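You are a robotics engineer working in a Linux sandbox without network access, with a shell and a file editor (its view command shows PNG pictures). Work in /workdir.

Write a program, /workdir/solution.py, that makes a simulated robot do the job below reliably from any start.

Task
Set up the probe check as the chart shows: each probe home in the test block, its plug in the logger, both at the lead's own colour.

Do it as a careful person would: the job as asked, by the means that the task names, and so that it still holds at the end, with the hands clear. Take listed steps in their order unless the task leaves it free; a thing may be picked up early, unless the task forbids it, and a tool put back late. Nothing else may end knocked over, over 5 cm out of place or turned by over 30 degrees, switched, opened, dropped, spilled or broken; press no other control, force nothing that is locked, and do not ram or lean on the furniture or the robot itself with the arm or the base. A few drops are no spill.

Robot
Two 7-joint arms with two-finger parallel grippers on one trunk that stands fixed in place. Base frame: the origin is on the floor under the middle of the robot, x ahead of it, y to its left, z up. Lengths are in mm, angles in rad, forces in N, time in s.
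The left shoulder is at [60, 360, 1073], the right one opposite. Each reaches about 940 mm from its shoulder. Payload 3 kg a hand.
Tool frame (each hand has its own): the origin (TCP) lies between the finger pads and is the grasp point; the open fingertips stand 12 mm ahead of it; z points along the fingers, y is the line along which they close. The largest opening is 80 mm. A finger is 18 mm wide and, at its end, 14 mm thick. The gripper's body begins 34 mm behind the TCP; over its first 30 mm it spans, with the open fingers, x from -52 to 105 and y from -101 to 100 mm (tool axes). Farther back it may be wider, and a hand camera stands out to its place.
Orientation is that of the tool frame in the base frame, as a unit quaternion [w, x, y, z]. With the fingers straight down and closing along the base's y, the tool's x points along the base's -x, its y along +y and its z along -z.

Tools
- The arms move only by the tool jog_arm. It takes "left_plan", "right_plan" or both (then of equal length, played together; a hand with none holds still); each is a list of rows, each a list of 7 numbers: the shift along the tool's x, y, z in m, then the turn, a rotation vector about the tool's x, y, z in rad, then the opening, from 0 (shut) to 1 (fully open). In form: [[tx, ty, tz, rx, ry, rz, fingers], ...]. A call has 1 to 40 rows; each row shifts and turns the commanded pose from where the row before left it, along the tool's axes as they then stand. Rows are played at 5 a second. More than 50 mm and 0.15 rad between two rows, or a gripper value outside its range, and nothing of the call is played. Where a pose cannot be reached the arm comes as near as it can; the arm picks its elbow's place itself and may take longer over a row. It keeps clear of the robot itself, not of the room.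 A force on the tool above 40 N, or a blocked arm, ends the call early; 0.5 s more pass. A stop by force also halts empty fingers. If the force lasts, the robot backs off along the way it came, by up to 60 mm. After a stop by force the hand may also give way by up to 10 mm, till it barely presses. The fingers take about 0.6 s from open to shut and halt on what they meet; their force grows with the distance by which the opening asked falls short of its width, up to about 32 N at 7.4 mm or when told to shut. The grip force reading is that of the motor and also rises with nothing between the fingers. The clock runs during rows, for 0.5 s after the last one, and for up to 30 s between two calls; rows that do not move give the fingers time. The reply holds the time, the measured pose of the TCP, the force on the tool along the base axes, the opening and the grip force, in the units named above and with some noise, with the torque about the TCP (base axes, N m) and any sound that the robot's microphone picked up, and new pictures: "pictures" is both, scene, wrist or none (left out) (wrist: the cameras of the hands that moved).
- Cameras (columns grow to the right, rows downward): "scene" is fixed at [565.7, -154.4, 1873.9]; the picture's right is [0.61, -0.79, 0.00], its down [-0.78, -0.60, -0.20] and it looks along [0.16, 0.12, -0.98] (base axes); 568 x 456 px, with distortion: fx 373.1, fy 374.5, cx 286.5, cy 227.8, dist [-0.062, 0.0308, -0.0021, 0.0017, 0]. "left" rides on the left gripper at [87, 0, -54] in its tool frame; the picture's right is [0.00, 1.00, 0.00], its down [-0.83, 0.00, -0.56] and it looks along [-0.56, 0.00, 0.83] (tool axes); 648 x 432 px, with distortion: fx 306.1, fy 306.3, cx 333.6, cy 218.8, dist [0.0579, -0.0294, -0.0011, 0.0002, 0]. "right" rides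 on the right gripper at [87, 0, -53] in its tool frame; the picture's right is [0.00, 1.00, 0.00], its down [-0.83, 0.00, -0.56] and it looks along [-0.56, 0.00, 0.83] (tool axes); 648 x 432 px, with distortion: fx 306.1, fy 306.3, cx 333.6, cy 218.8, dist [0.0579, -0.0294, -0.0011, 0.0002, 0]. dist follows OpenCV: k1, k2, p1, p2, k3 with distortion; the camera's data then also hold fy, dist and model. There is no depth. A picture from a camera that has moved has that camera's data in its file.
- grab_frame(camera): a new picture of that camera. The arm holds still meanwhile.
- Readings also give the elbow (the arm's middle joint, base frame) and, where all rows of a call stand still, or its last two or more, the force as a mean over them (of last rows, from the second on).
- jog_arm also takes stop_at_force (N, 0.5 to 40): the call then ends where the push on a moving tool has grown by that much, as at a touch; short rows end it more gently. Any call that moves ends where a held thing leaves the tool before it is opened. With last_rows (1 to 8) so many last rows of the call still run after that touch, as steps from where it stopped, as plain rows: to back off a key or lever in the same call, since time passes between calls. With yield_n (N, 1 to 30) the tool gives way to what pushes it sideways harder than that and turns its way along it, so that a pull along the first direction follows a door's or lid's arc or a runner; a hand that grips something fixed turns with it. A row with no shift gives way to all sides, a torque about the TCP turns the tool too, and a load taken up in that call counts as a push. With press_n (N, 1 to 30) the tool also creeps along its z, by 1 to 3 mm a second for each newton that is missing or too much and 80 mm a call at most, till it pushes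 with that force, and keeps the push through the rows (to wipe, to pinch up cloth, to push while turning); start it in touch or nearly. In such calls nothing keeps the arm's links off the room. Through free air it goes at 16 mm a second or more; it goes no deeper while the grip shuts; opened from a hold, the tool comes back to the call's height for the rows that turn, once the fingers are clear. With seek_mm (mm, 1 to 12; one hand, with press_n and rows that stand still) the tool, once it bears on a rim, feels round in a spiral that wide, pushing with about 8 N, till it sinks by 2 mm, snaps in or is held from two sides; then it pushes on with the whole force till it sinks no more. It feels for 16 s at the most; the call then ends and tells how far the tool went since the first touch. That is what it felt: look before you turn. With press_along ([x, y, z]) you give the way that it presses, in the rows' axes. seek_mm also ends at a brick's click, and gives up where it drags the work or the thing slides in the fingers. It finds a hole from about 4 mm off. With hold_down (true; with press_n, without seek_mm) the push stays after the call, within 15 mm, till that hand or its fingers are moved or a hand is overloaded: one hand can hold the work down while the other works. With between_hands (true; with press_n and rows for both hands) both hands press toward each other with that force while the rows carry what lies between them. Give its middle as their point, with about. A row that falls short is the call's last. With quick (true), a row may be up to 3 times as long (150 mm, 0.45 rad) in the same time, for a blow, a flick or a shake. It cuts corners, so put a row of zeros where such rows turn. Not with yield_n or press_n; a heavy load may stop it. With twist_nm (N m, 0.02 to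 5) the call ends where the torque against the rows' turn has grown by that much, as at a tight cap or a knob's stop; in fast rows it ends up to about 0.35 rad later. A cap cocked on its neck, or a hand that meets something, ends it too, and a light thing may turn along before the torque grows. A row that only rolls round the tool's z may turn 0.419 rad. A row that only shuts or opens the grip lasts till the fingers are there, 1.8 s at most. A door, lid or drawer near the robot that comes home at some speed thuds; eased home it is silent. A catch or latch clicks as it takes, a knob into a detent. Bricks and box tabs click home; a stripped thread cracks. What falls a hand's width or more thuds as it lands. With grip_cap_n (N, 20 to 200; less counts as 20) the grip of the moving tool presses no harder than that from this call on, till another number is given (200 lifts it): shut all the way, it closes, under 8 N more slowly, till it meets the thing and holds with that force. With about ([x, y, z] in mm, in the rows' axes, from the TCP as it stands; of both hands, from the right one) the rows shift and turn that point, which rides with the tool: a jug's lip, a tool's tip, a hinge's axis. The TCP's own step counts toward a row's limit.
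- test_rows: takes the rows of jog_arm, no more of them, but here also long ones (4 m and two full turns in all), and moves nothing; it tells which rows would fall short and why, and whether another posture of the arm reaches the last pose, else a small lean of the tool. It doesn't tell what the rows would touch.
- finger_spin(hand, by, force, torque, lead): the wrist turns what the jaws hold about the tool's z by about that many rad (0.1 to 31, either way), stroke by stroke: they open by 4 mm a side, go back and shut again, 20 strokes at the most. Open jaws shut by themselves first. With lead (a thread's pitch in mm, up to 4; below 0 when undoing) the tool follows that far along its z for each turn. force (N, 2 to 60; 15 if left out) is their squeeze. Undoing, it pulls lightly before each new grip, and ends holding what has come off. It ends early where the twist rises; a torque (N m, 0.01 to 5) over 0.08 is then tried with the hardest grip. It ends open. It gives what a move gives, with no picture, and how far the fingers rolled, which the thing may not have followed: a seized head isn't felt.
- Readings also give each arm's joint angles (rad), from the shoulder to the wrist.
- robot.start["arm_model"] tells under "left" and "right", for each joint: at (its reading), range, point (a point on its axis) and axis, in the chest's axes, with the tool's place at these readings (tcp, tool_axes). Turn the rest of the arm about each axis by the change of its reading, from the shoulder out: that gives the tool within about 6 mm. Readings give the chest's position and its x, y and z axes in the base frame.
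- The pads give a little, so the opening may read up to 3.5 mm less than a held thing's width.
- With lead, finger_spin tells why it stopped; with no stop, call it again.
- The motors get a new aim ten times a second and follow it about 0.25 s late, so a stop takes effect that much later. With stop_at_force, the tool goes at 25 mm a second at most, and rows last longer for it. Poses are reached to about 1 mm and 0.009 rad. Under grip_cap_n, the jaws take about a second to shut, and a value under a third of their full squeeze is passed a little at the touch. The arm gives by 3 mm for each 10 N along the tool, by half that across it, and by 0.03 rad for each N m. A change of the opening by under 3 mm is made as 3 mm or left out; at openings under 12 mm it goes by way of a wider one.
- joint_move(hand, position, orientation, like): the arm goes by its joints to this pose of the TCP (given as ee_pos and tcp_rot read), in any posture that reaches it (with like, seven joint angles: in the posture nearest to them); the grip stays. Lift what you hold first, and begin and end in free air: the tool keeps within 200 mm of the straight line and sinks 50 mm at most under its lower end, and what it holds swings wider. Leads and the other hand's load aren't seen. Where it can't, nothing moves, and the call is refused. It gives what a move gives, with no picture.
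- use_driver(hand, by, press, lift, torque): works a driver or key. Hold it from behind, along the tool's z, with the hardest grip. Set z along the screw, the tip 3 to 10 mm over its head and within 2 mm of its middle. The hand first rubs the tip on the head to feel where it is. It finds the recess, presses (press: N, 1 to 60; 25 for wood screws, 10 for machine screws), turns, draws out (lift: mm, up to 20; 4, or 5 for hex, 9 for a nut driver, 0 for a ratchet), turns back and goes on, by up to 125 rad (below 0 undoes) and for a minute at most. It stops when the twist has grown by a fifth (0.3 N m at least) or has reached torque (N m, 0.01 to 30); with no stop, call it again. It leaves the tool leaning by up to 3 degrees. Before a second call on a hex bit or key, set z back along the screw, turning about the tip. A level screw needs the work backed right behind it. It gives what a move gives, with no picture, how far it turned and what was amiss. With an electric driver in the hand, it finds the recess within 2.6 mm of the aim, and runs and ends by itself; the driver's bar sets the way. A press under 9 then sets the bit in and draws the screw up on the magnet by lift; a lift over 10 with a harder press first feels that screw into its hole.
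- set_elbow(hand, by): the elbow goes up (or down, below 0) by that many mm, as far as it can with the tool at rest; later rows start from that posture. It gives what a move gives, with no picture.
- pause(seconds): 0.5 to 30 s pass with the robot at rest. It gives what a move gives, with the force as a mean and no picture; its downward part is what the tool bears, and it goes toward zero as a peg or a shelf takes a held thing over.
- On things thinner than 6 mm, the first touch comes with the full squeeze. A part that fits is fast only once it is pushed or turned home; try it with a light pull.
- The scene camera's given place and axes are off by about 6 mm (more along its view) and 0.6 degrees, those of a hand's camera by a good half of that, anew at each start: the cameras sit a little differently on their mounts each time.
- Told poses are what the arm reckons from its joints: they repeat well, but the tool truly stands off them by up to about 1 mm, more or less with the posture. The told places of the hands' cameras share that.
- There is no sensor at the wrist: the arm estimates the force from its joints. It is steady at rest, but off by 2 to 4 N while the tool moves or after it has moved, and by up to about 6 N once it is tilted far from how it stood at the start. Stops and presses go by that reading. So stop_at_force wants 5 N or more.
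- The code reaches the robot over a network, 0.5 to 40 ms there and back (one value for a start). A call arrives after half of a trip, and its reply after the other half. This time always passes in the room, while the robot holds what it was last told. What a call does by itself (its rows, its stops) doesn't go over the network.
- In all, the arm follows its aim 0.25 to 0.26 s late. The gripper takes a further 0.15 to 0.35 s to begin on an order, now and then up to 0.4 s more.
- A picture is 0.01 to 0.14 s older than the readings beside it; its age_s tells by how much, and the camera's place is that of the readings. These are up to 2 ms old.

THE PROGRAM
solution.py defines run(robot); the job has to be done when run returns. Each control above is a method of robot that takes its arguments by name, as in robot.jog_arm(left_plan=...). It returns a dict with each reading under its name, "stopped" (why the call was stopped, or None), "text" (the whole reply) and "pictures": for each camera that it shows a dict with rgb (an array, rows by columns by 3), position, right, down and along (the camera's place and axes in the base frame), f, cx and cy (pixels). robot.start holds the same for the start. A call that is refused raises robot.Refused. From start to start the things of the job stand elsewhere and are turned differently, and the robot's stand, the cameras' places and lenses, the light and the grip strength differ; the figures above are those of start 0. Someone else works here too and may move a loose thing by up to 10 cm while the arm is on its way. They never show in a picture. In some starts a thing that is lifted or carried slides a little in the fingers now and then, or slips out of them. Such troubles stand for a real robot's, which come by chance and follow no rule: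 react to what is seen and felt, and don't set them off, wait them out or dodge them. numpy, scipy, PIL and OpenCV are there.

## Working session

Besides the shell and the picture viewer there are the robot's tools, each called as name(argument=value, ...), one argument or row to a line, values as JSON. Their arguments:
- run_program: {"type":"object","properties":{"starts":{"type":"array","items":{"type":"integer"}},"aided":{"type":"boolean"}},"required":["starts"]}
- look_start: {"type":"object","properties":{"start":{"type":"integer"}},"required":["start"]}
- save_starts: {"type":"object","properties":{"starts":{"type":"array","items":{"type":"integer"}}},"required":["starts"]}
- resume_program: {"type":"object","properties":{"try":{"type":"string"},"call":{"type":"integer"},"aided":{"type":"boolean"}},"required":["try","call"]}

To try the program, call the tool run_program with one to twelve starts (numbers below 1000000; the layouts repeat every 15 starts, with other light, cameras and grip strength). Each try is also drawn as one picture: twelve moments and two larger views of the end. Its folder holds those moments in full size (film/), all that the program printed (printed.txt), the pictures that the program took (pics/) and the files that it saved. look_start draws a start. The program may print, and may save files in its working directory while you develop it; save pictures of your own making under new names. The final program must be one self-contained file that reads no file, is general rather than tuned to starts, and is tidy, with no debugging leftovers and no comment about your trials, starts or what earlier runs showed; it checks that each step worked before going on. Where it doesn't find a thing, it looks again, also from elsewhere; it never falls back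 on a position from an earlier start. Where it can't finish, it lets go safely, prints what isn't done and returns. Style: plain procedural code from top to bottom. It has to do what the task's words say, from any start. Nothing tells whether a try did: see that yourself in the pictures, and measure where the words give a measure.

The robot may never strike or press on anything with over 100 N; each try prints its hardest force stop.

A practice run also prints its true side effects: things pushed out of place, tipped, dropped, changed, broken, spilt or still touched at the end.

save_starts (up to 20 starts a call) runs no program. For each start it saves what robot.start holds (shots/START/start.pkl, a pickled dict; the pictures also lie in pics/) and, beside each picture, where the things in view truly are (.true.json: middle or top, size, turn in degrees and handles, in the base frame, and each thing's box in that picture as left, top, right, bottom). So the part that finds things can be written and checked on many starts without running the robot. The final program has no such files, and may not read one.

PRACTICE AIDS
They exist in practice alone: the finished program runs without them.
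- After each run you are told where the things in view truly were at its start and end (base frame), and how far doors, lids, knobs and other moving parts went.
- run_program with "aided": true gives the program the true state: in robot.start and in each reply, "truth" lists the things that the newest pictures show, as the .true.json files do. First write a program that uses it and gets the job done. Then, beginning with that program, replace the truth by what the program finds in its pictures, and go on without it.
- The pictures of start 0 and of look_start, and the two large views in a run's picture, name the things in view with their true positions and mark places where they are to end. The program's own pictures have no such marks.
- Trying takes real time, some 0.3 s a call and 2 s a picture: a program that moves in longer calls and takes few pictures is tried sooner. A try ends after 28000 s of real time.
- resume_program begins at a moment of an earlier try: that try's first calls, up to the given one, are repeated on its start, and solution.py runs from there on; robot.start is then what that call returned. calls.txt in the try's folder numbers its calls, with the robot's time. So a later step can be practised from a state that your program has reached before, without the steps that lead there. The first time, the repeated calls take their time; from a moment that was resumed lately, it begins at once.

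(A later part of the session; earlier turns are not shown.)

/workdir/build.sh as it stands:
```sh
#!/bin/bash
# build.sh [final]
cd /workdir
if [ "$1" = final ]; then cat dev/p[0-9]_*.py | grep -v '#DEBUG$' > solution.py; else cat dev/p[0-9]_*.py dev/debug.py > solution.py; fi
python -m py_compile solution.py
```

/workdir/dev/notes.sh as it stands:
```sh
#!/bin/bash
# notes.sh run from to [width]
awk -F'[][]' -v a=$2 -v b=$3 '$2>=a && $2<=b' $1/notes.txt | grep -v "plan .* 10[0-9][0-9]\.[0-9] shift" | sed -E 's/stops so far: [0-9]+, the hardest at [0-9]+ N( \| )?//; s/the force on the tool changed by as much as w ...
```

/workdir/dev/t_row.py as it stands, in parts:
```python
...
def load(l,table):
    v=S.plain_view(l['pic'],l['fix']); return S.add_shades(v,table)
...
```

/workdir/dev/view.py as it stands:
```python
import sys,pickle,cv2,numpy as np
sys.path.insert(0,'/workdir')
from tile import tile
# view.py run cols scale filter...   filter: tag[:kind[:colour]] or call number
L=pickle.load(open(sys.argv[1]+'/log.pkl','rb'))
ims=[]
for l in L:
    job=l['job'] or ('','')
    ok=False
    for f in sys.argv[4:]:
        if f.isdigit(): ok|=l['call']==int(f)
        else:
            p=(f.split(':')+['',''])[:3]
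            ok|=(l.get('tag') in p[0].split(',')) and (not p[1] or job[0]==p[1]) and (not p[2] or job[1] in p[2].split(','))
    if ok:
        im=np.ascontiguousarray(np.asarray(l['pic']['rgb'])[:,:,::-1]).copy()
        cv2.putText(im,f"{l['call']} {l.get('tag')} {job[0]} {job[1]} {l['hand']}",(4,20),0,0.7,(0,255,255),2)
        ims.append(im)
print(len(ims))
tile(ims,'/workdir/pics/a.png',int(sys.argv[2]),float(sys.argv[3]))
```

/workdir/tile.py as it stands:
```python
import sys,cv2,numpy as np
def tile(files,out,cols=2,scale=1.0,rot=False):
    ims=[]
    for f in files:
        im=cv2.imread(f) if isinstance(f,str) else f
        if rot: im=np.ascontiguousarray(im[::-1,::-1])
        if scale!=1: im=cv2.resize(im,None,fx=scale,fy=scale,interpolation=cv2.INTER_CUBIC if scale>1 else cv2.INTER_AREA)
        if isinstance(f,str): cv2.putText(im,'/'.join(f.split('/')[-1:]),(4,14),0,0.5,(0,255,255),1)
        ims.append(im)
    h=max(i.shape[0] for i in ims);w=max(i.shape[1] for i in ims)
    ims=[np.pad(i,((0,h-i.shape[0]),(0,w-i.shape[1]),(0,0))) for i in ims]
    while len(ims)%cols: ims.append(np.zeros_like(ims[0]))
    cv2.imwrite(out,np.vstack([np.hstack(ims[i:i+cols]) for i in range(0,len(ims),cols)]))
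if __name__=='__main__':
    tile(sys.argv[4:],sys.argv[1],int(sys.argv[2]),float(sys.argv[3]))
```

```bash
cd /workdir && dev/notes.sh runs/019_start51 160 169 200; python - <<'E'
import sys,pickle,cv2,numpy as np
sys.path.insert(0,'/workdir')
from tile import tile
L=pickle.load(open('/workdir/runs/019_start51/log.pkl','rb'))
ims=[]
for l in L:
    if 160<=l['call']<=195 or l['call'] in(117,121):
        print(l['call'],l.get('tag'),[(t['centre'],t['tilt'],t['foot_top_z']) for t in l['truth'] if t['name'] in('yellow probe','green probe')])
    if l['call'] in (166,172,176,117,121,179):
        im=np.ascontiguousarray(np.asarray(l['pic']['rgb'])[:,:,::-1])
        y=120 if l.get('tag')=='socket' else 270
        im=cv2.resize(im[y:y+162,250:420],None,fx=3.5,fy=3.5,interpolation=cv2.INTER_CUBIC)
        cv2.putText(im,f"{l['call']} {l.get('tag')}",(4,20),0,0.7,(0,255,255),2); ims.append(im)
tile(ims,'/workdir/pics/a.png',3,1)
E
```

```text
[160] r 399.8 [584.9 -47. 891.2] [0. 12.1 -0.3] err [0.1 -0.7 1.2] F [-0.7, -0.1, 0.5] o 12.6 
[161] r 401.8 [595.5 -45.9 835.8] [-0.1 11.2 0.2] err [0.4 0.1 0.1] F [-0.1, 0.7, 0.7] o 12.6 
[161] row (([-0.15, 0.07, -0.34, -0.]), 263)
[161] hold [1.46 1.02 7.48] yaw 0.39 pitch 10.06 share 0.91
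[162] r 405.4 [610.3 -48.1 770.7] [-0.6 10.3 -0.1] err [-0.4 -1.3 0.7] F [0.1, -1.1, 0.8] o 12.6 
[162] row (([0.05, -0.16, 0.06, 0.]), 140)
[162] hold [2.25 1.08 6.89] yaw 0.32 pitch 10.48 share 0.94
[162] offset [-16.27 -0.85 0.91] [0.15 -0.16]
[163] r 407.7 [619. -46.8 768.9] [-0.6 10.3 -0.1] err [0.4 0.5 -0.9] F [-0.4, -0.1, 0.2] o 12.6 
[163] row (([0.02, -0.03, 0.19, 0.]), 144)
[163] hold [2.3 0.86 6.4] yaw 0.22 pitch 10.43 share 0.94
[163] offset [-7.73 0.23 -0.55]
[164] r 409.4 [621.7 -47.1 769.9] [-0.6 10.3 -0.1] err [-0. -0.1 0.4] F [0.0, 0.0, -0.2] o 12.6 
[164] offset [-5.03 -0.05 0.45]
[165] r 410.3 [624.5 -47.4 770.1] [-0.6 10.3 -0.1] err [-0.2 -0.3 0.6] F [0.3, -0.5, -0.2] o 12.6 
[165] offset [-2.22 -0.34 0.65]
[166] r 412.0 [632.9 -46.6 769.] [-0.7 10.2 -0.1] err [0.2 0.7 -0.8] F [0.0, -0.6, 0.0] o 12.6 
[166] row (([0.2 , -0.17, 0.3 , 0.]), 163)
[166] hold [2.26 0.73 6.17] yaw -0.02 pitch 9.75 share 0.8
[166] entered [5.98 0.18 0.08]
[167] r 414.3 [640.5 -47.1 769.1] [-0.7 10.2 -0.1] err [0.1 -0.5 0.1] F [0.0, 0.2, 0.2] o 12.6 
[167] ! left 14.0
[168] r 415.6 [640.5 -47.4 769.] [-0.7 10.2 -0.1] err F [-0.2, -1.1, 0.2] o 22.4 
[169] r 416.9 [631.4 -46.3 818.6] [-0.7 10.3 -0.1] err [-0.2 0.9 0.4] F [-0.7, -0.9, 0.6] o 22.4 
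117 socket [([681.0, -15.0, 762.0], 90, [753.0, 771.0]), ([650.0, -287.0, 747.0], 90, [739.0, 756.0])]
121 retaken [([681.0, -15.0, 762.0], 90, [753.0, 771.0]), ([650.0, -287.0, 747.0], 90, [739.0, 756.0])]
161 high [([681.0, -15.0, 762.0], 90, [753.0, 771.0]), ([609.0, -46.0, 829.0], 90, [820.0, 838.0])]
162 near [([681.0, -15.0, 762.0], 90, [753.0, 771.0]), ([623.0, -48.0, 763.0], 89, [754.0, 773.0])]
163 near [([681.0, -15.0, 762.0], 90, [753.0, 771.0]), ([632.0, -47.0, 762.0], 89, [752.0, 771.0])]
166 entered [([681.0, -15.0, 762.0], 90, [753.0, 771.0]), ([646.0, -47.0, 762.0], 90, [753.0, 771.0])]
172 socket [([681.0, -15.0, 762.0], 90, [754.0, 771.0]), ([654.0, -47.0, 757.0], 90, [749.0, 764.0])]
176 retaken [([680.0, -15.0, 762.0], 90, [754.0, 770.0]), ([654.0, -47.0, 756.0], 90, [748.0, 764.0])]
179 socket [([680.0, -15.0, 762.0], 90, [754.0, 770.0]), ([654.0, -47.0, 756.0], 90, [749.0, 764.0])]
183 retaken [([680.0, -15.0, 762.0], 90, [754.0, 770.0]), ([654.0, -47.0, 756.0], 90, [748.0, 764.0])]
186 socket [([680.0, -15.0, 762.0], 90, [754.0, 770.0]), ([654.0, -47.0, 756.0], 90, [749.0, 764.0])]
190 retaken [([680.0, -15.0, 762.0], 90, [754.0, 770.0]), ([654.0, -47.0, 756.0], 90, [749.0, 764.0])]
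195 near [([656.0, -12.0, 764.0], 88, [754.0, 774.0]), ([631.0, -45.0, 759.0], 88, [750.0, 769.0])]
```

View /workdir/pics/a.png

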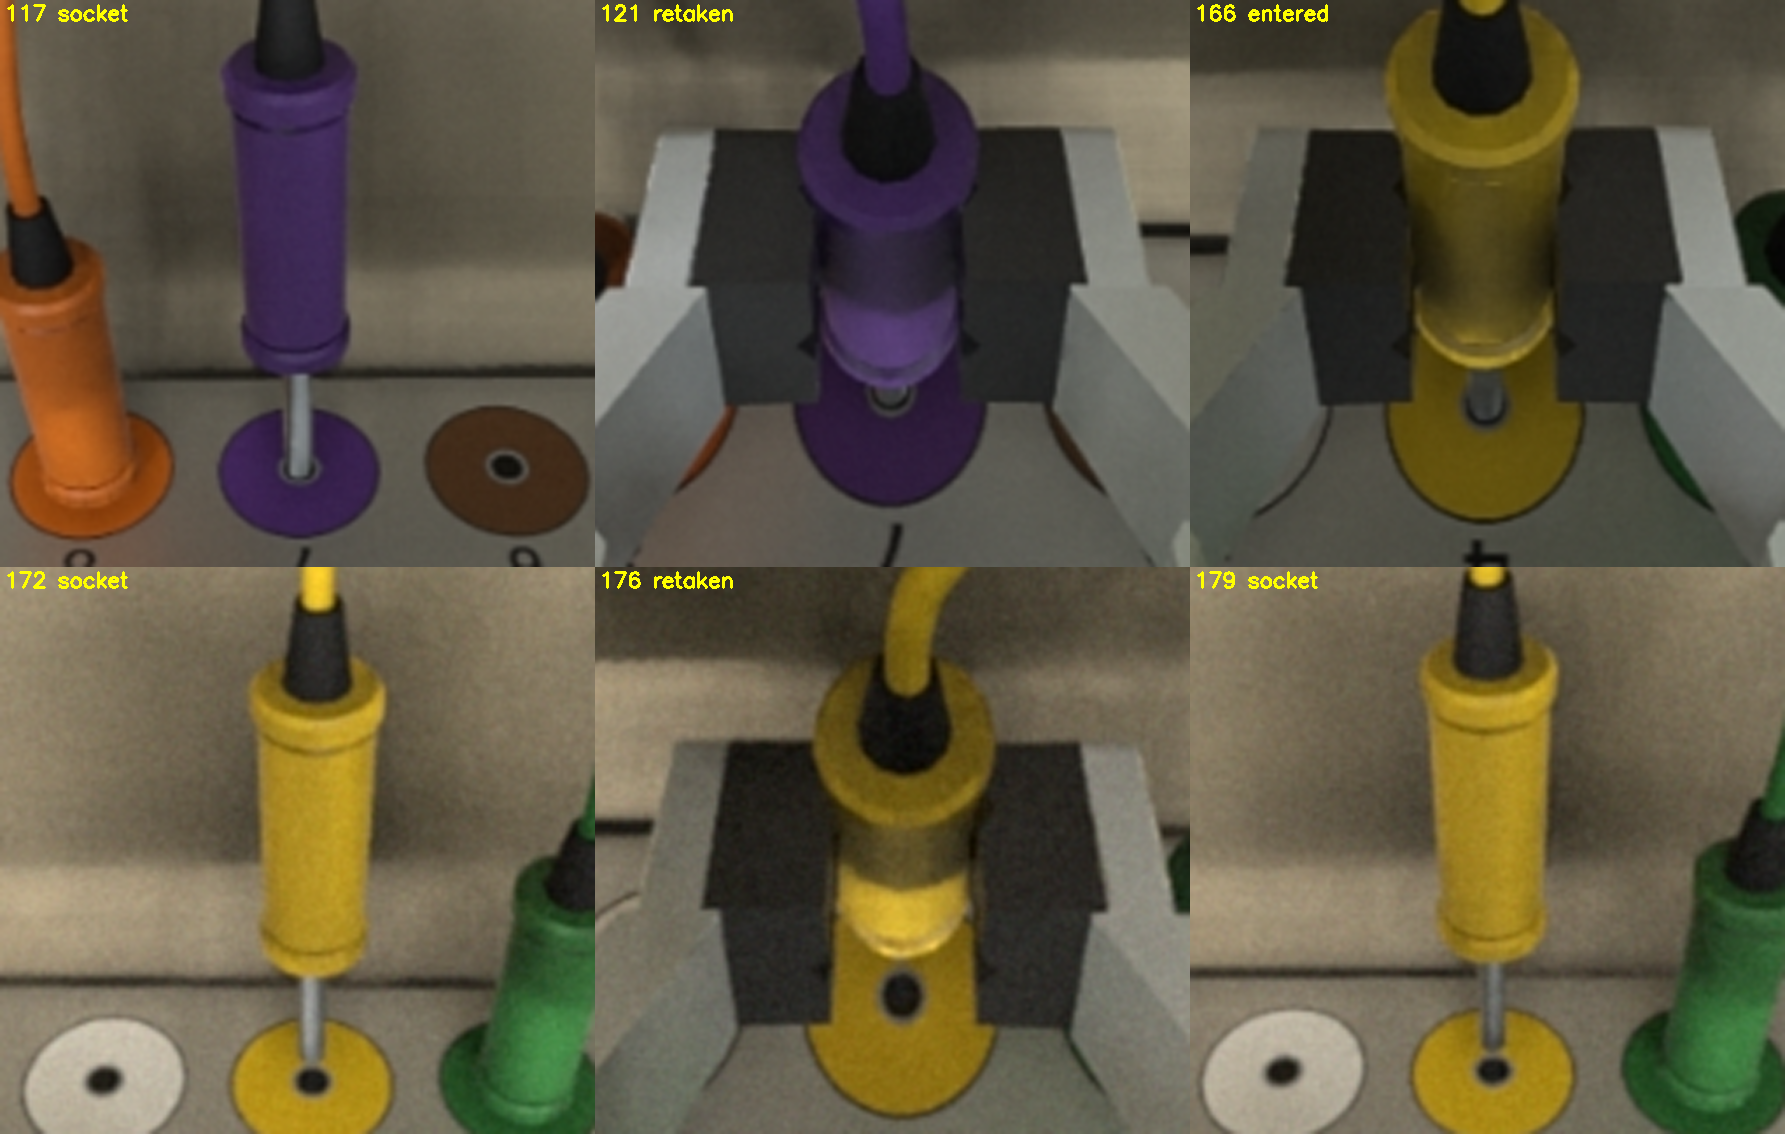

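```bash
cd /workdir && sed -n '164,171p' runs/019_start51/calls.txt | cut -c1-600; cat > dev/t_slide.py <<'E'
import sys,glob,re,numpy as np
np.set_printoptions(precision=1,suppress=True)
for run in sorted(sum((glob.glob(a) for a in sys.argv[1:]),[])):
    last=None;out=[]
    try: f=open(run+'/notes.txt')
    except: continue
    for l in f:
        m=re.match(r'\[(\d+)\] hold \[(.*)\] yaw (\S+) pitch (\S+) share (\S+)',l)
        if m and float(m.group(5))>0.6:
            h=np.array(m.group(2).split(),float); p=float(m.group(4))
            if last and (abs(h[2]-last[1][2])>2.2 or abs(h[0]-last[1][0])>3 or abs(p-last[2])>4): out.append(f"{last[0]}->{m.group(1)} {h-last[1]} {p-last[2]:.1f}")
            last=(m.group(1),h,p)
        m=re.match(r'\[(\d+)\]\s+([lr]) .* o ([\d.]+)',l)
        if m and float(m.group(3))>15: last=None
    print(run[5:],out)
E
python dev/t_slide.py 'runs/01[6-9]*' | cut -c1-400
```

```text
164 409.4 s jog_arm
165 410.3 s jog_arm
166 412.0 s jog_arm
167 414.3 s jog_arm
168 415.6 s jog_arm
169 416.9 s jog_arm
170 420.6 s jog_arm
171 421.9 s joint_move
016_start30 []
016_start31 ['224->229 [1.2 0.1 0.4] -5.3']
016_start32 []
016_start33 ['144->149 [0.7 0.4 0.7] -4.9', '267->272 [ 3.8  0.8 -2.4] 0.0']
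016_start36 []
016_start38 []
016_start42 []
016_start44 ['26->31 [-1.3  0.3  1.4] -4.3', '97->102 [-2.2  0.3  1.7] -4.5', '274->279 [ 0.   0.2 -0.2] -5.5', '323->328 [0.4 0.6 1.2] -6.2', '374->375 [ 0.1 -0.1 -0.1] -6.5']
017_start34 []
017_start45 []
018_start35 ['209->214 [0.4 1.  0. ] -5.1']
018_start37 []
018_start39 []
018_start40 []
018_start41 ['26->31 [ 0.2 -0.4  0.6] -4.1', '129->144 [ 3.2 -0.3  0.6] -6.0', '907->908 [-0.4 -0.   2.1] -15.9']
018_start43 ['102->107 [1.1 0.8 0.1] -4.4', '208->213 [-0.2  1.2  0.9] -4.8']
018_start49 []
018_start60 ['101->106 [-0.5 -0.6  2. ] -6.6', '242->247 [0.4 0.2 0.8] -4.0']
019_start41 ['293->298 [ 1.9  0.5 -2.7] -0.2']
019_start46 ['64->69 [-0.3 -0.6  1.4] -4.4', '209->214 [ 0.1  0.2 -0.1] -5.6', '499->503 [0.4 0.5 0.3] -4.1', '526->527 [ 0.7  0.7 -1.5] -9.5', '527->531 [-0.1 -0.4  2.3] 5.2']
019_start47 []
019_start48 ['272->273 [-0.5  0.   2.4] -2.4']
019_start51 ['102->107 [ 0.4 -0.2  0.2] -5.1']
019_start53 []
019_start57 []
019_start59 []
```

```bash
cd /workdir && cp solution.py /tmp/solution_dbg.py && cat > solution.py <<'E'
def show(name, r):
    print(name, r["t"], r["right_ee_pos"], r["right_wrist_force"], r["right_opening"],
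          [(t["centre"], t["tilt"], t["foot_top_z"]) for t in r.get("truth", []) if t["name"] == "yellow probe"])
def run(robot):
    show("start", robot.start)
    show("held", robot.grab_frame(camera="right"))
    for g in (0.28, 0.28, 0.28):
        show("open", robot.jog_arm(right_plan=[[0, 0, 0, 0, 0, 0, g]] * 2, pictures="wrist"))
    show("up", robot.jog_arm(right_plan=[[0, 0, -0.0125, 0, 0, 0, 0.28]] * 4, pictures="wrist"))
E
```

```text
(no output)
```

resume_program(
  try="019_start51",
  call=167,
  aided=true,
)

```text
start 51: the program crashed; ended at 414 s after 1 calls; force stops 0; side effects: pc yellow probe is still touched; picture: runs/020_start51/film.png
truly, at the start (base frame, mm): red lead middle [738.0, 326.0, 743.0]; red probe middle [722.0, 194.0, 747.0], turned 0.0 degrees; red plug middle [760.0, 215.0, 746.0], turned -180.0 degrees; blue lead middle [809.0, -398.0, 743.0]; blue probe middle [818.0, -265.0, 747.0], turned 169.0 degrees; blue plug middle [853.0, -294.0, 746.0], turned 167.0 degrees; green lead middle [593.0, 251.0, 743.0]; green probe middle [564.0, 121.0, 747.0], turned 177.0 degrees; green plug middle [607.0, 139.0, 746.0], turned -3.0 degrees; yellow lead middle [652.0, -420.0, 743.0]; yellow probe middle [650.0, -287.0, 747.0], turned 173.0 degrees; yellow plug middle [686.0, -312.0, 746.0], turned -7.0 degrees; white lead middle [800.0, 344.0, 743.0]; white probe middle [807.0, 210.0, 747.0], turned -166.0 degrees; white plug middle [843.0, 240.0, 746.0], turned 14.0 degrees; brown lead middle [761.0, -402.0, 743.0]
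truly, at the end (base frame, mm): red lead middle [738.0, 326.0, 743.0]; red probe middle [722.0, 194.0, 747.0], turned 0.0 degrees; red plug middle [760.0, 215.0, 746.0], turned -180.0 degrees; blue lead middle [809.0, -398.0, 743.0]; blue probe middle [818.0, -265.0, 747.0], turned 169.0 degrees; blue plug middle [853.0, -294.0, 746.0], turned 167.0 degrees; green lead middle [543.0, 72.0, 745.0]; green probe middle [681.0, -15.0, 762.0], turned -91.0 degrees; green plug middle [604.0, 216.0, 747.0], turned 137.0 degrees; yellow lead middle [553.0, 48.0, 747.0]; yellow probe middle [654.0, -47.0, 762.0], turned 90.0 degrees; yellow plug middle [666.0, 153.0, 747.0], turned 129.0 degrees; white lead middle [800.0, 344.0, 743.0]; white probe middle [807.0, 210.0, 747.0], turned -166.0 degrees; white plug middle [843.0, 240.0, 746.0], turned 14.0 degrees; brown lead middle [761.0, -402.0, 743.0]
start 414.3 [640.5, -47.0, 769.1] [0.0, 0.2, 0.2] 12.6 [([654.0, -47.0, 762.0], 90, [753.0, 771.0])]
Traceback (most recent call last):
  File "solution.py", line 6, in run
    show("held", robot.grab_frame(camera="right"))
    ~~~~^^^^^^^^^^^^^^^^^^^^^^^^^^^^^^^^^^^^^^^^^^
  File "solution.py", line 2, in show
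    print(name, r["t"], r["right_ee_pos"], r["right_wrist_force"], r["right_opening"],
                ~^^^^^
KeyError: 't'
```

```bash
cd /workdir && cat > solution.py <<'E'
def show(name, r):
    print(name, r["t"], r["right_ee_pos"], r["right_wrist_force"], r["right_opening"],
          [(t["centre"], t["tilt"], t["foot_top_z"]) for t in r.get("truth", []) if t["name"] == "yellow probe"])
def run(robot):
    g = 22 / 80
    show("open", robot.jog_arm(right_plan=[[0, 0, 0, 0, 0, 0, g]] * 3, pictures="wrist"))
    show("open", robot.jog_arm(right_plan=[[0, 0, 0, 0, 0, 0, g]] * 3, pictures="wrist"))
    for i in range(4):
        show("up", robot.jog_arm(right_plan=[[0, 0, -0.0125, 0, 0, 0, g]], pictures="wrist"))
    for i in range(4):
        show("wait", robot.jog_arm(right_plan=[[0, 0, 0, 0, 0, 0, g]] * 10, pictures="wrist"))
E
```

```text
(no output)
```

resume_program(
  try="019_start51",
  call=167,
  aided=true,
)

```text
start 51: the program ran to its end; ended at 430 s after 10 calls; force stops 0; side effects: none; picture: runs/021_start51/film.png
truly, at the start (base frame, mm): red lead middle [738.0, 326.0, 743.0]; red probe middle [722.0, 194.0, 747.0], turned 0.0 degrees; red plug middle [760.0, 215.0, 746.0], turned -180.0 degrees; blue lead middle [809.0, -398.0, 743.0]; blue probe middle [818.0, -265.0, 747.0], turned 169.0 degrees; blue plug middle [853.0, -294.0, 746.0], turned 167.0 degrees; green lead middle [593.0, 251.0, 743.0]; green probe middle [564.0, 121.0, 747.0], turned 177.0 degrees; green plug middle [607.0, 139.0, 746.0], turned -3.0 degrees; yellow lead middle [652.0, -420.0, 743.0]; yellow probe middle [650.0, -287.0, 747.0], turned 173.0 degrees; yellow plug middle [686.0, -312.0, 746.0], turned -7.0 degrees; white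 lead middle [800.0, 344.0, 743.0]; white probe middle [807.0, 210.0, 747.0], turned -166.0 degrees; white plug middle [843.0, 240.0, 746.0], turned 14.0 degrees; brown lead middle [761.0, -402.0, 743.0]
truly, at the end (base frame, mm): red lead middle [738.0, 326.0, 743.0]; red probe middle [722.0, 194.0, 747.0], turned 0.0 degrees; red plug middle [760.0, 215.0, 746.0], turned -180.0 degrees; blue lead middle [809.0, -398.0, 743.0]; blue probe middle [818.0, -265.0, 747.0], turned 169.0 degrees; blue plug middle [853.0, -294.0, 746.0], turned 167.0 degrees; green lead middle [543.0, 72.0, 745.0]; green probe middle [681.0, -15.0, 762.0], turned -91.0 degrees; green plug middle [604.0, 216.0, 747.0], turned 137.0 degrees; yellow lead middle [551.0, 50.0, 749.0]; yellow probe middle [654.0, -47.0, 757.0], turned 90.0 degrees; yellow plug middle [665.0, 154.0, 747.0], turned 127.0 degrees; white lead middle [800.0, 344.0, 743.0]; white probe middle [807.0, 210.0, 747.0], turned -166.0 degrees; white plug middle [843.0, 240.0, 746.0], turned 14.0 degrees; brown lead middle [761.0, -402.0, 743.0]
open 415.6 [640.5, -47.3, 769.0] [-0.2, -1.1, 0.2] 22.4 [([654.0, -47.0, 757.0], 90, [749.0, 764.0])]
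open 416.7 [640.5, -47.2, 769.0] [-0.2, -0.9, 0.3] 22.4 [([654.0, -47.0, 757.0], 90, [749.0, 764.0])]
up 417.4 [638.5, -46.5, 781.1] [1.2, -0.2, -0.7] 22.4 [([654.0, -47.0, 757.0], 90, [749.0, 765.0])]
up 418.2 [635.7, -46.9, 793.8] [1.0, -0.9, -1.1] 22.4 [([654.0, -47.0, 757.0], 90, [749.0, 765.0])]
up 418.9 [633.9, -46.8, 805.3] [0.3, 0.3, 0.9] 22.4 [([654.0, -47.0, 757.0], 90, [749.0, 765.0])]
up 419.6 [631.7, -46.7, 818.4] [-0.1, -0.6, 0.2] 22.4 [([654.0, -47.0, 757.0], 90, [749.0, 765.0])]
wait 422.2 [631.8, -46.5, 818.5] [-0.1, -0.6, 0.2] 22.4 [([654.0, -47.0, 757.0], 90, [749.0, 765.0])]
wait 424.7 [631.8, -46.5, 818.5] [-0.2, -0.6, 0.2] 22.4 [([654.0, -47.0, 757.0], 90, [749.0, 765.0])]
wait 427.2 [631.8, -46.5, 818.5] [-0.1, -0.6, 0.2] 22.4 [([654.0, -47.0, 757.0], 90, [749.0, 765.0])]
wait 429.8 [631.8, -46.5, 818.5] [-0.1, -0.6, 0.3] 22.4 [([654.0, -47.0, 757.0], 90, [749.0, 765.0])]
```

```bash
cd /workdir && cat > solution.py <<'E'
import numpy as np
from scipy.spatial.transform import Rotation
def probe(r):
    return [(t["centre"], t["tilt"], t["foot_top_z"]) for t in r.get("truth", []) if t["name"] == "yellow probe"]
def run(robot):
    st = {"r": robot.start}
    def pose():
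        w, x, y, z = st["r"]["right_tcp_rot"]
        return np.array(st["r"]["right_ee_pos"]), Rotation.from_quat([x, y, z, w])
    P0, R0 = pose()
    tip = np.array([700.0, -47.0, 762.0]); mouth = np.array([686.0, -47.0, 762.0])
    def go(P, R, g, n=2, rest=1, pic="none"):
        p, r = pose()
        row = [*(r.inv().apply(P - p) / 1000 / n), *((r.inv() * R).as_rotvec() / n), g]
        st["r"] = robot.jog_arm(right_plan=[list(map(float, row))] * n + [[0] * 6 + [g]] * rest, pictures=pic)
        return st["r"]
    def grip(g, pic="none"):
        st["r"] = robot.jog_arm(right_plan=[[0] * 6 + [g]] * 3, pictures=pic)
        return st["r"]
    rng = np.random.default_rng(0)
    turn = Rotation.from_rotvec([0, -np.radians(3.2), 0]); pivot = (tip + mouth) / 2
    Pd, Rd = pivot + turn.apply(P0 - pivot), turn * R0
    grip(0.0)
    for i in range(60):
        r = grip(22 / 80, "wrist")
        print(i, r["t"], r["right_ee_pos"], probe(r))
        c = probe(r)[0]
        if c[1] >= 89 and c[0][2] < 758.5 or c[0][2] < 755:
            print("THROUGH"); return
        go(Pd, Rd, 22 / 80); grip(0.0)
        r = go(P0 + [654 - c[0][0] + rng.normal() * 0.4, 0, rng.normal() * 0.2], R0, 0.0)
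        print("   ", r["right_wrist_force"], r["right_opening"])
E
```

```text
(no output)
```

resume_program(
  try="019_start51",
  call=167,
  aided=true,
)

```text
start 51: the program ran to its end; ended at 725 s after 241 calls; force stops 0; side effects: pc yellow probe is still touched; picture: runs/022_start51/film.png
truly, at the start (base frame, mm): red lead middle [738.0, 326.0, 743.0]; red probe middle [722.0, 194.0, 747.0], turned 0.0 degrees; red plug middle [760.0, 215.0, 746.0], turned -180.0 degrees; blue lead middle [809.0, -398.0, 743.0]; blue probe middle [818.0, -265.0, 747.0], turned 169.0 degrees; blue plug middle [853.0, -294.0, 746.0], turned 167.0 degrees; green lead middle [593.0, 251.0, 743.0]; green probe middle [564.0, 121.0, 747.0], turned 177.0 degrees; green plug middle [607.0, 139.0, 746.0], turned -3.0 degrees; yellow lead middle [652.0, -420.0, 743.0]; yellow probe middle [650.0, -287.0, 747.0], turned 173.0 degrees; yellow plug middle [686.0, -312.0, 746.0], turned -7.0 degrees; white lead middle [800.0, 344.0, 743.0]; white probe middle [807.0, 210.0, 747.0], turned -166.0 degrees; white plug middle [843.0, 240.0, 746.0], turned 14.0 degrees; brown lead middle [761.0, -402.0, 743.0]
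truly, at the end (base frame, mm): red lead middle [738.0, 326.0, 743.0]; red probe middle [722.0, 194.0, 747.0], turned 0.0 degrees; red plug middle [760.0, 215.0, 746.0], turned -180.0 degrees; blue lead middle [809.0, -398.0, 743.0]; blue probe middle [818.0, -265.0, 747.0], turned 169.0 degrees; blue plug middle [853.0, -294.0, 746.0], turned 167.0 degrees; green lead middle [543.0, 74.0, 746.0]; green probe middle [680.0, -15.0, 762.0], turned -91.0 degrees; green plug middle [604.0, 217.0, 747.0], turned 137.0 degrees; yellow lead middle [550.0, 50.0, 753.0]; yellow probe middle [653.0, -47.0, 763.0], turned 87.0 degrees; yellow plug middle [665.0, 154.0, 747.0], turned 123.0 degrees; white lead middle [800.0, 344.0, 743.0]; white probe middle [807.0, 210.0, 747.0], turned -166.0 degrees; white plug middle [843.0, 240.0, 746.0], turned 14.0 degrees; brown lead middle [761.0, -402.0, 743.0]
 0.7] 12.6
36 602.0 [640.7, -47.1, 769.1] [([654.0, -47.0, 761.0], 92, [748.0, 773.0])]
    [-0.4, -0.3, 1.2] 12.6
37 607.2 [640.4, -46.7, 768.7] [([654.0, -47.0, 761.0], 92, [748.0, 773.0])]
    [-0.2, 0.7, 1.3] 12.6
38 612.5 [640.6, -47.1, 768.7] [([654.0, -47.0, 761.0], 92, [748.0, 773.0])]
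    [-1.0, -0.2, 1.9] 12.6
39 617.8 [640.3, -47.2, 769.1] [([653.0, -47.0, 760.0], 92, [748.0, 773.0])]
    [-0.9, -0.9, 0.2] 12.6
40 623.0 [641.5, -46.6, 768.8] [([653.0, -47.0, 760.0], 92, [748.0, 773.0])]
    [-2.5, -2.6, 1.8] 12.6
41 628.3 [641.9, -46.7, 769.2] [([654.0, -47.0, 761.0], 92, [748.0, 773.0])]
    [-1.0, -0.5, -0.6] 12.6
42 633.4 [640.4, -47.2, 768.9] [([654.0, -47.0, 761.0], 92, [748.0, 773.0])]
    [-1.7, 0.3, 2.4] 12.6
43 638.5 [639.9, -47.2, 769.1] [([653.0, -47.0, 760.0], 92, [748.0, 773.0])]
    [0.3, 0.2, 1.0] 12.6
44 643.7 [641.5, -47.2, 768.9] [([654.0, -47.0, 761.0], 92, [748.0, 773.0])]
    [0.7, -1.1, -0.7] 12.6
45 648.8 [641.0, -47.0, 769.1] [([654.0, -46.0, 761.0], 92, [748.0, 773.0])]
    [-1.5, 0.8, 1.3] 12.6
46 653.8 [640.9, -47.3, 769.5] [([654.0, -47.0, 761.0], 92, [748.0, 773.0])]
    [-0.8, -0.1, -0.6] 12.6
47 659.1 [640.9, -47.2, 768.9] [([654.0, -47.0, 760.0], 92, [748.0, 773.0])]
    [0.2, -1.6, -0.5] 12.6
48 664.2 [640.9, -47.3, 769.3] [([653.0, -47.0, 760.0], 92, [748.0, 773.0])]
    [-0.9, -1.1, 0.1] 12.6
49 669.5 [641.8, -46.8, 768.9] [([653.0, -47.0, 760.0], 92, [748.0, 773.0])]
    [0.2, -0.7, -2.4] 12.6
50 674.7 [640.9, -46.9, 769.1] [([654.0, -47.0, 761.0], 92, [748.0, 773.0])]
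    [-0.1, 1.2, 0.7] 12.6
51 679.8 [640.4, -47.3, 768.7] [([654.0, -47.0, 761.0], 92, [748.0, 773.0])]
    [0.9, 1.4, 1.2] 12.6
52 685.1 [640.1, -47.4, 768.2] [([652.0, -47.0, 760.0], 93, [748.0, 773.0])]
    [-1.9, -0.2, -0.9] 12.6
53 690.5 [642.9, -47.1, 769.4] [([654.0, -47.0, 760.0], 92, [748.0, 773.0])]
    [0.8, 1.3, -0.3] 12.6
54 695.6 [639.9, -46.9, 768.8] [([653.0, -47.0, 760.0], 92, [748.0, 773.0])]
    [-0.8, -1.5, 1.0] 12.6
55 700.9 [640.4, -46.9, 769.0] [([653.0, -47.0, 760.0], 92, [748.0, 773.0])]
    [0.3, -1.2, 0.4] 12.6
56 706.0 [641.0, -47.1, 769.1] [([653.0, -47.0, 760.0], 92, [748.0, 773.0])]
    [-0.6, -0.7, -0.7] 12.6
57 711.2 [641.4, -47.3, 769.5] [([654.0, -47.0, 761.0], 92, [748.0, 773.0])]
    [-1.4, 1.4, -0.1] 12.6
58 716.3 [641.3, -47.5, 768.5] [([654.0, -47.0, 761.0], 92, [748.0, 773.0])]
    [0.6, -1.1, 0.8] 12.6
59 721.4 [640.6, -47.0, 769.2] [([654.0, -46.0, 760.0], 92, [748.0, 773.0])]
    [0.4, -0.8, -1.0] 12.6
```

```bash
cd /workdir && cat > dev/x_release.py <<'E'
import numpy as np
from scipy.spatial.transform import Rotation
DEPTH, TILT, COUNT, SEED = (9, 13), (-0.8, 0.8), 150, 1
def probe(r):
    return [(t["centre"], t["tilt"]) for t in r.get("truth", []) if t["name"] == "yellow probe"][0]
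def run(robot):
    st = {"r": robot.start}
    def pose():
        w, x, y, z = st["r"]["right_tcp_rot"]
        return np.array(st["r"]["right_ee_pos"]), Rotation.from_quat([x, y, z, w])
    P0, R0 = pose()
    def at(depth, tilt, dy=0.0, dz=0.0):
        turn = Rotation.from_rotvec([0, -np.radians(tilt), 0]); pivot = np.array([686.0 + depth / 2, -47.0, 762.0])
        return pivot + turn.apply(P0 + [depth - 14, 0, 0] - pivot) + [0, dy, dz], turn * R0
    def rows(a, b, g, n):
        return [list(map(float, [*(a[1].inv().apply(b[0] - a[0]) / 1000 / n), *((a[1].inv() * b[1]).as_rotvec() / n), g]))] * n
    rng = np.random.default_rng(SEED)
    depth, tilt, out = 14.0, 0.0, []
    for i in range(COUNT):
        d, t, dy, dz = rng.uniform(*DEPTH), rng.uniform(*TILT), rng.normal() * 0.3, rng.normal() * 0.3
        a, b = at(depth, tilt), at(d, t, dy, dz)
        st["r"] = r = robot.jog_arm(right_plan=rows(pose(), a, 22 / 80 * (i > 0), 1) + [[0] * 7] * 2 + rows(a, b, 0.0, 2) + [[0] * 7], pictures="none")
        f = r["right_wrist_force"]
        st["r"] = r = robot.jog_arm(right_plan=[[0] * 6 + [22 / 80]] * 2, pictures="wrist")
        c, k = probe(r)
        out.append(f"{i} d{d:.1f} t{t:.1f} dy{dy:.1f} dz{dz:.1f} F{f} {c} {k}")
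        depth, tilt = c[0] - 640.0, k - 90.0
        if c[2] < 761.2 - 0.75 * tilt - 1.6 or depth < 5:
            break
    open("out.txt", "w").write("\n".join(out))
    print("\n".join(out[-3:]))
E
cp dev/x_release.py solution.py
```

```text
(no output)
```

resume_program(
  try="019_start51",
  call=167,
  aided=true,
)

```text
start 51: the program ran to its end; ended at 942 s after 300 calls; force stops 0; side effects: pc green probe is still touched; picture: runs/023_start51/film.png
truly, at the start (base frame, mm): red lead middle [738.0, 326.0, 743.0]; red probe middle [722.0, 194.0, 747.0], turned 0.0 degrees; red plug middle [760.0, 215.0, 746.0], turned -180.0 degrees; blue lead middle [809.0, -398.0, 743.0]; blue probe middle [818.0, -265.0, 747.0], turned 169.0 degrees; blue plug middle [853.0, -294.0, 746.0], turned 167.0 degrees; green lead middle [593.0, 251.0, 743.0]; green probe middle [564.0, 121.0, 747.0], turned 177.0 degrees; green plug middle [607.0, 139.0, 746.0], turned -3.0 degrees; yellow lead middle [652.0, -420.0, 743.0]; yellow probe middle [650.0, -287.0, 747.0], turned 173.0 degrees; yellow plug middle [686.0, -312.0, 746.0], turned -7.0 degrees; white lead middle [800.0, 344.0, 743.0]; white probe middle [807.0, 210.0, 747.0], turned -166.0 degrees; white plug middle [843.0, 240.0, 746.0], turned 14.0 degrees; brown lead middle [761.0, -402.0, 743.0]
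truly, at the end (base frame, mm): red lead middle [738.0, 326.0, 743.0]; red probe middle [722.0, 194.0, 747.0], turned 0.0 degrees; blue lead middle [809.0, -398.0, 743.0]; blue probe middle [818.0, -265.0, 747.0], turned 169.0 degrees; blue plug middle [853.0, -294.0, 746.0], turned 167.0 degrees; green lead middle [543.0, 76.0, 748.0]; green probe middle [680.0, -15.0, 762.0], turned -90.0 degrees; green plug middle [603.0, 217.0, 747.0], turned 137.0 degrees; yellow lead middle [549.0, 50.0, 750.0]; yellow probe middle [652.0, -47.0, 760.0], turned 93.0 degrees; yellow plug middle [665.0, 153.0, 747.0], turned 120.0 degrees; white lead middle [800.0, 344.0, 743.0]; white probe middle [807.0, 210.0, 747.0], turned -166.0 degrees; white plug middle [843.0, 240.0, 746.0], turned 14.0 degrees; brown lead middle [761.0, -402.0, 743.0]; brown probe middle [727.0, -271.0, 747.0], turned 6.0 degrees
147 d12.3 t-0.3 dy-0.3 dz-0.8 F[0.9, -0.2, 2.5] [653.0, -47.0, 760.0] 92
148 d10.4 t-0.2 dy-0.9 dz-0.1 F[1.5, 1.4, 0.0] [649.0, -47.0, 759.0] 94
149 d12.1 t0.7 dy-0.4 dz-0.1 F[0.3, -0.8, 0.0] [652.0, -47.0, 760.0] 93
```

```bash
cd /workdir && awk 'NR%8==0' runs/023*/out.txt
```

```text
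7 d9.6 t0.8 dy-0.0 dz0.6 F[-0.2, -1.6, -1.1] [649.0, -47.0, 759.0] 94
15 d10.1 t-0.8 dy0.1 dz-0.3 F[0.3, 0.8, 0.2] [650.0, -47.0, 759.0] 94
23 d10.6 t-0.8 dy-0.1 dz0.3 F[0.3, -0.9, -1.0] [651.0, -46.0, 760.0] 93
31 d10.8 t-0.2 dy-0.3 dz-0.4 F[0.7, -0.2, 1.7] [650.0, -47.0, 760.0] 93
39 d9.9 t0.5 dy0.0 dz-0.6 F[0.8, -0.5, 1.0] [649.0, -47.0, 759.0] 94
47 d12.2 t0.2 dy-0.5 dz0.1 F[0.5, 0.0, 0.2] [652.0, -47.0, 760.0] 93
55 d9.6 t0.0 dy-0.1 dz0.2 F[-0.9, -0.1, 1.5] [650.0, -47.0, 759.0] 94
63 d9.6 t-0.2 dy0.1 dz-0.2 F[1.2, -1.5, 0.6] [650.0, -47.0, 759.0] 94
71 d12.7 t0.3 dy-0.3 dz0.1 F[1.0, 0.2, -0.8] [652.0, -47.0, 760.0] 93
79 d9.8 t-0.6 dy-0.4 dz-0.0 F[0.6, -1.0, -0.3] [649.0, -47.0, 759.0] 94
87 d11.1 t-0.3 dy-0.2 dz0.3 F[-0.6, 0.5, -0.3] [652.0, -47.0, 760.0] 93
95 d9.8 t-0.0 dy0.0 dz0.5 F[-0.1, -0.4, 0.2] [650.0, -47.0, 759.0] 94
103 d13.0 t0.4 dy-0.4 dz-0.1 F[-0.1, 0.4, -0.6] [653.0, -47.0, 760.0] 92
111 d12.4 t-0.4 dy0.3 dz0.1 F[0.1, -1.8, 0.3] [652.0, -47.0, 760.0] 93
119 d12.6 t-0.1 dy0.0 dz0.1 F[-1.3, -1.3, 0.0] [653.0, -47.0, 760.0] 92
127 d10.3 t0.3 dy0.2 dz0.1 F[-0.8, -0.9, -0.2] [650.0, -47.0, 760.0] 93
135 d11.3 t0.5 dy0.0 dz0.3 F[-0.4, 0.0, -0.6] [652.0, -47.0, 760.0] 93
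143 d12.1 t-0.2 dy0.1 dz0.6 F[-0.4, -1.8, -1.4] [652.0, -47.0, 760.0] 93
```

```bash
cd /workdir && ./build.sh && python - <<'E'
import pickle,numpy as np
np.set_printoptions(precision=1,suppress=True)
for run in ('41','48','57','47'):
    L=pickle.load(open(f'/workdir/runs/019_start{run}/log.pkl','rb'))
    last=None;lt={}
    for l in L:
        r=l['rows']
        if r and last and any(np.linalg.norm(r[k][:2]-last[k][:2])>4 for k in r): print(run,'row',l['call'],l['job'],l.get('tag'),{k:((r[k]-last[k])*[1,1,1,57.3]) for k in r})
        last=r or None
        for t in l['truth'] or []:
            n=t['name'].split()
            if len(n)==2 and (n[1],n[0]) in l['home']:
                c=np.array(t['centre'])
                if t['name'] in lt and np.linalg.norm(c-lt[t['name']][0])>4: print(run,'  true',t['name'],lt[t['name']][1],'->',l['call'],l['job'],l.get('tag'),c-lt[t['name']][0])
                lt[t['name']]=(c,l['call'])
E
```

```text
41   true red probe 596 -> 601 ('plug', 'yellow') search [35. 66. 24.]
41   true red plug 596 -> 601 ('plug', 'yellow') search [10. 55.  2.]
41   true blue probe 596 -> 601 ('plug', 'yellow') search [26. 67. 23.]
41   true blue plug 596 -> 601 ('plug', 'yellow') search [ 4. 52.  0.]
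41   true green probe 596 -> 601 ('plug', 'yellow') search [18. 68. 23.]
41   true green plug 596 -> 601 ('plug', 'yellow') search [-2. 52.  0.]
41   true yellow probe 596 -> 601 ('plug', 'yellow') search [ 9. 69. 23.]
41   true white probe 596 -> 601 ('plug', 'yellow') search [ 0. 70. 23.]
41   true white plug 596 -> 601 ('plug', 'yellow') search [-14.  52.   0.]
41   true red probe 601 -> 602 ('plug', 'yellow') hover [-14.   3. -24.]
41   true blue probe 601 -> 602 ('plug', 'yellow') hover [-14.   3. -23.]
41   true green probe 601 -> 602 ('plug', 'yellow') hover [-14.   3. -23.]
41   true yellow probe 601 -> 602 ('plug', 'yellow') hover [-14.   4. -23.]
41   true white probe 601 -> 602 ('plug', 'yellow') hover [-14.   4. -23.]
41 row 613 ('plug', 'yellow') near {'probe': array([0., 0., 0., 0.]), 'plug': array([-11.8,  50.3,  -0. , -11.2])}
41 row 629 ('check', '') after {'probe': array([-10. ,  71.7,  -0.2, -15.5]), 'plug': array([0., 0., 0., 0.])}
48   true red probe 477 -> 483 ('plug', 'brown') tugged [-80. -89.   0.]
48   true blue probe 477 -> 483 ('plug', 'brown') tugged [-67. -86.   0.]
48   true green probe 477 -> 483 ('plug', 'brown') tugged [-52. -83.   0.]
48   true yellow probe 477 -> 483 ('plug', 'brown') tugged [-38. -81.   0.]
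48   true white probe 477 -> 483 ('plug', 'brown') tugged [-24. -77.   0.]
48   true red probe 563 -> 569 ('plug', 'yellow') tugged [-30. -88.   0.]
48   true blue probe 563 -> 569 ('plug', 'yellow') tugged [-17. -78.   0.]
48   true green probe 563 -> 569 ('plug', 'yellow') tugged [ -5. -67.   0.]
48   true yellow probe 563 -> 569 ('plug', 'yellow') tugged [  8. -57.   0.]
48   true white probe 563 -> 569 ('plug', 'yellow') tugged [ 20. -47.   0.]
48   true red probe 601 -> 607 ('plug', 'yellow') tugged [51. 79.  0.]
48   true blue probe 601 -> 607 ('plug', 'yellow') tugged [41. 70.  0.]
48   true green probe 601 -> 607 ('plug', 'yellow') tugged [31. 61.  0.]
48   true yellow probe 601 -> 607 ('plug', 'yellow') tugged [21. 52.  0.]
48   true white probe 601 -> 607 ('plug', 'yellow') tugged [11. 43.  0.]
48 row 743 ('check', '') socket {'probe': array([ -8.9, -81.2,  -0.1,  24.4]), 'plug': array([0., 0., 0., 0.])}
48 row 746 ('check', '') after {'probe': array([ 6.9,  1.9, -0.1,  6.8]), 'plug': array([0., 0., 0., 0.])}
47 row 4 None None {'probe': array([-0.1, -0.6, -0.2,  1.1]), 'plug': array([ 4.1,  0.4, -0.1,  1.3])}
```

```bash
cd /workdir && dev/notes.sh runs/019_start41 590 604 170;  python dev/view.py runs/019_start41 3 0.9 $(seq 554 556) $(seq 590 603) survey:survey
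```

```text
[590] l 1410.7 [729.7 50.7 882.6] [1.9 12.1 -0.1] err [0.2 -0. 0.6] F [2.3, 0.1, -1.2] o 50.0 
[590] row (([-0.12, 0.1 , -0.1 , -0.]), 268)
[590] in socket green plug -0.5 [0. 0.] [746.45 51.32 820.2] 0.84
[590] ===== plug yellow 1410.7
[590] plan left 3.8 shift -5.0 slant 0 [38. 6. 0.] open 23 depth 7.5 room 2 spare 179 True
[590] plan right 21.7 shift -2.5 slant 15 [53. 12. -4.] open 28 depth 10.3 room 8 spare 18 False
[591] l 1416.5 [655.1 188.5 839.] [37.7 5.8 -0.] err [-0.1 0.3 0.6] F [0.7, 1.0, -2.2] o 30.1 
[591] hover [669.17 199.84 746.4 0.66 0.]
[591] plan left 3.6 shift -5.0 slant 0 [38. 6. -4.] open 23 depth 9.3 room 6 spare 181 True
[591] plan right 22.1 shift -5.0 slant 15 [53. 12. -4.] open 28 depth 10.3 room 8 spare 17 False
[592] l 1420.8 [656.4 196. 815.5] [37.6 6.3 -3.9] err [-0.1 -0.2 0.4] F [2.1, 0.3, -1.0] o 23.0 
[593] l 1422.1 [661. 196.5 777.] [37.6 5.8 -3.9] err [-0.3 -0. -0.4] F [-0.6, 0.9, -1.2] o 23.0 
[594] l 1425.0 [664.9 196.4 758.7] [37.6 6. -5.2] err [0.9 -0.3 3.1] F [-1.3, 0.8, 6.4] o 22.7 
[595] l 1426.9 [664.8 197.4 757.9] [37.7 6. -4.7] err F [-2.1, 1.4, 3.6] o 11.9 
[596] l 1429.0 [662. 196.7 815.1] [37.9 5.9 -3.9] err [-0.1 -0.7 -2.6] F [0.6, 0.3, 0.9] o 11.9 
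[596] hold [-4.99 0.13 17.19] yaw 1.21 pitch 14.96 share 0.69
[596] spot [678. 254. 743.] 4.0
[597] l 1432.7 [672.9 241.6 790.7] [34.4 12. -0.9] err [1.8 -7.4 5.2] F [2.9, -12.3, 4.1] o 11.9 
[598] l 1434.7 [672.5 242.4 770.5] [34.5 12.4 -1.] err [1.4 -6.6 15.] F [1.2, -5.3, 1.6] o 11.9 stopped in row 7 (left hand): TOUCH
[599] l 1437.0 [673. 239.6 772.1] [34.1 12.5 -1.3] err F [1.0, -1.4, 1.4] o 22.1 
[600] l 1438.3 [662.5 240.2 816.1] [34.8 12.3 -0.4] err [-0.9 5.7 -4.8] F [0.6, -1.5, -1.6] o 22.3 
[601] l 1441.2 [685.7 247. 934.9] [-0.6 -10.4 -1.9] err [-2.3 -7. -5.1] F [3.2, -13.0, -13.1] o 77.2 
[601] plan left 0.0 shift -2.5 slant 0 [44. 12. 0.] open 23 depth 8.4 room 22 spare 174 True
[601] plan right 21.5 shift -5.0 slant 0 [44. 24. 0.] open 23 depth 10.1 room 10 spare 14 False
[602] l 1447.6 [659.8 239. 843.1] [44.1 13.6 1.1] err [3.4 9.9 5.3] F [1.4, 0.2, -0.4] o 30.1 
[602] hover [675.83 243.63 746.4 0.73 0.]
[602] plan left 2.3 shift -2.5 slant -15 [27. 12. 0.] open 28 depth 8.4 room 15 spare 200 True
[602] plan right 25.1 shift -2.5 slant -15 [27. 24. 0.] open 28 depth 10.1 room 8 spare 6 False
[603] l 1452.4 [661. 234.8 812.9] [26.6 12.1 -0.] err [-0.2 -0.8 -0.4] F [0.9, 1.2, 0.6] o 27.0 
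[604] l 1453.7 [668.3 239.2 776.1] [26.6 12.1 -0.] err [-0. 0. -0.] F [-0.5, 0.2, -1.6] o 27.0 
10
```

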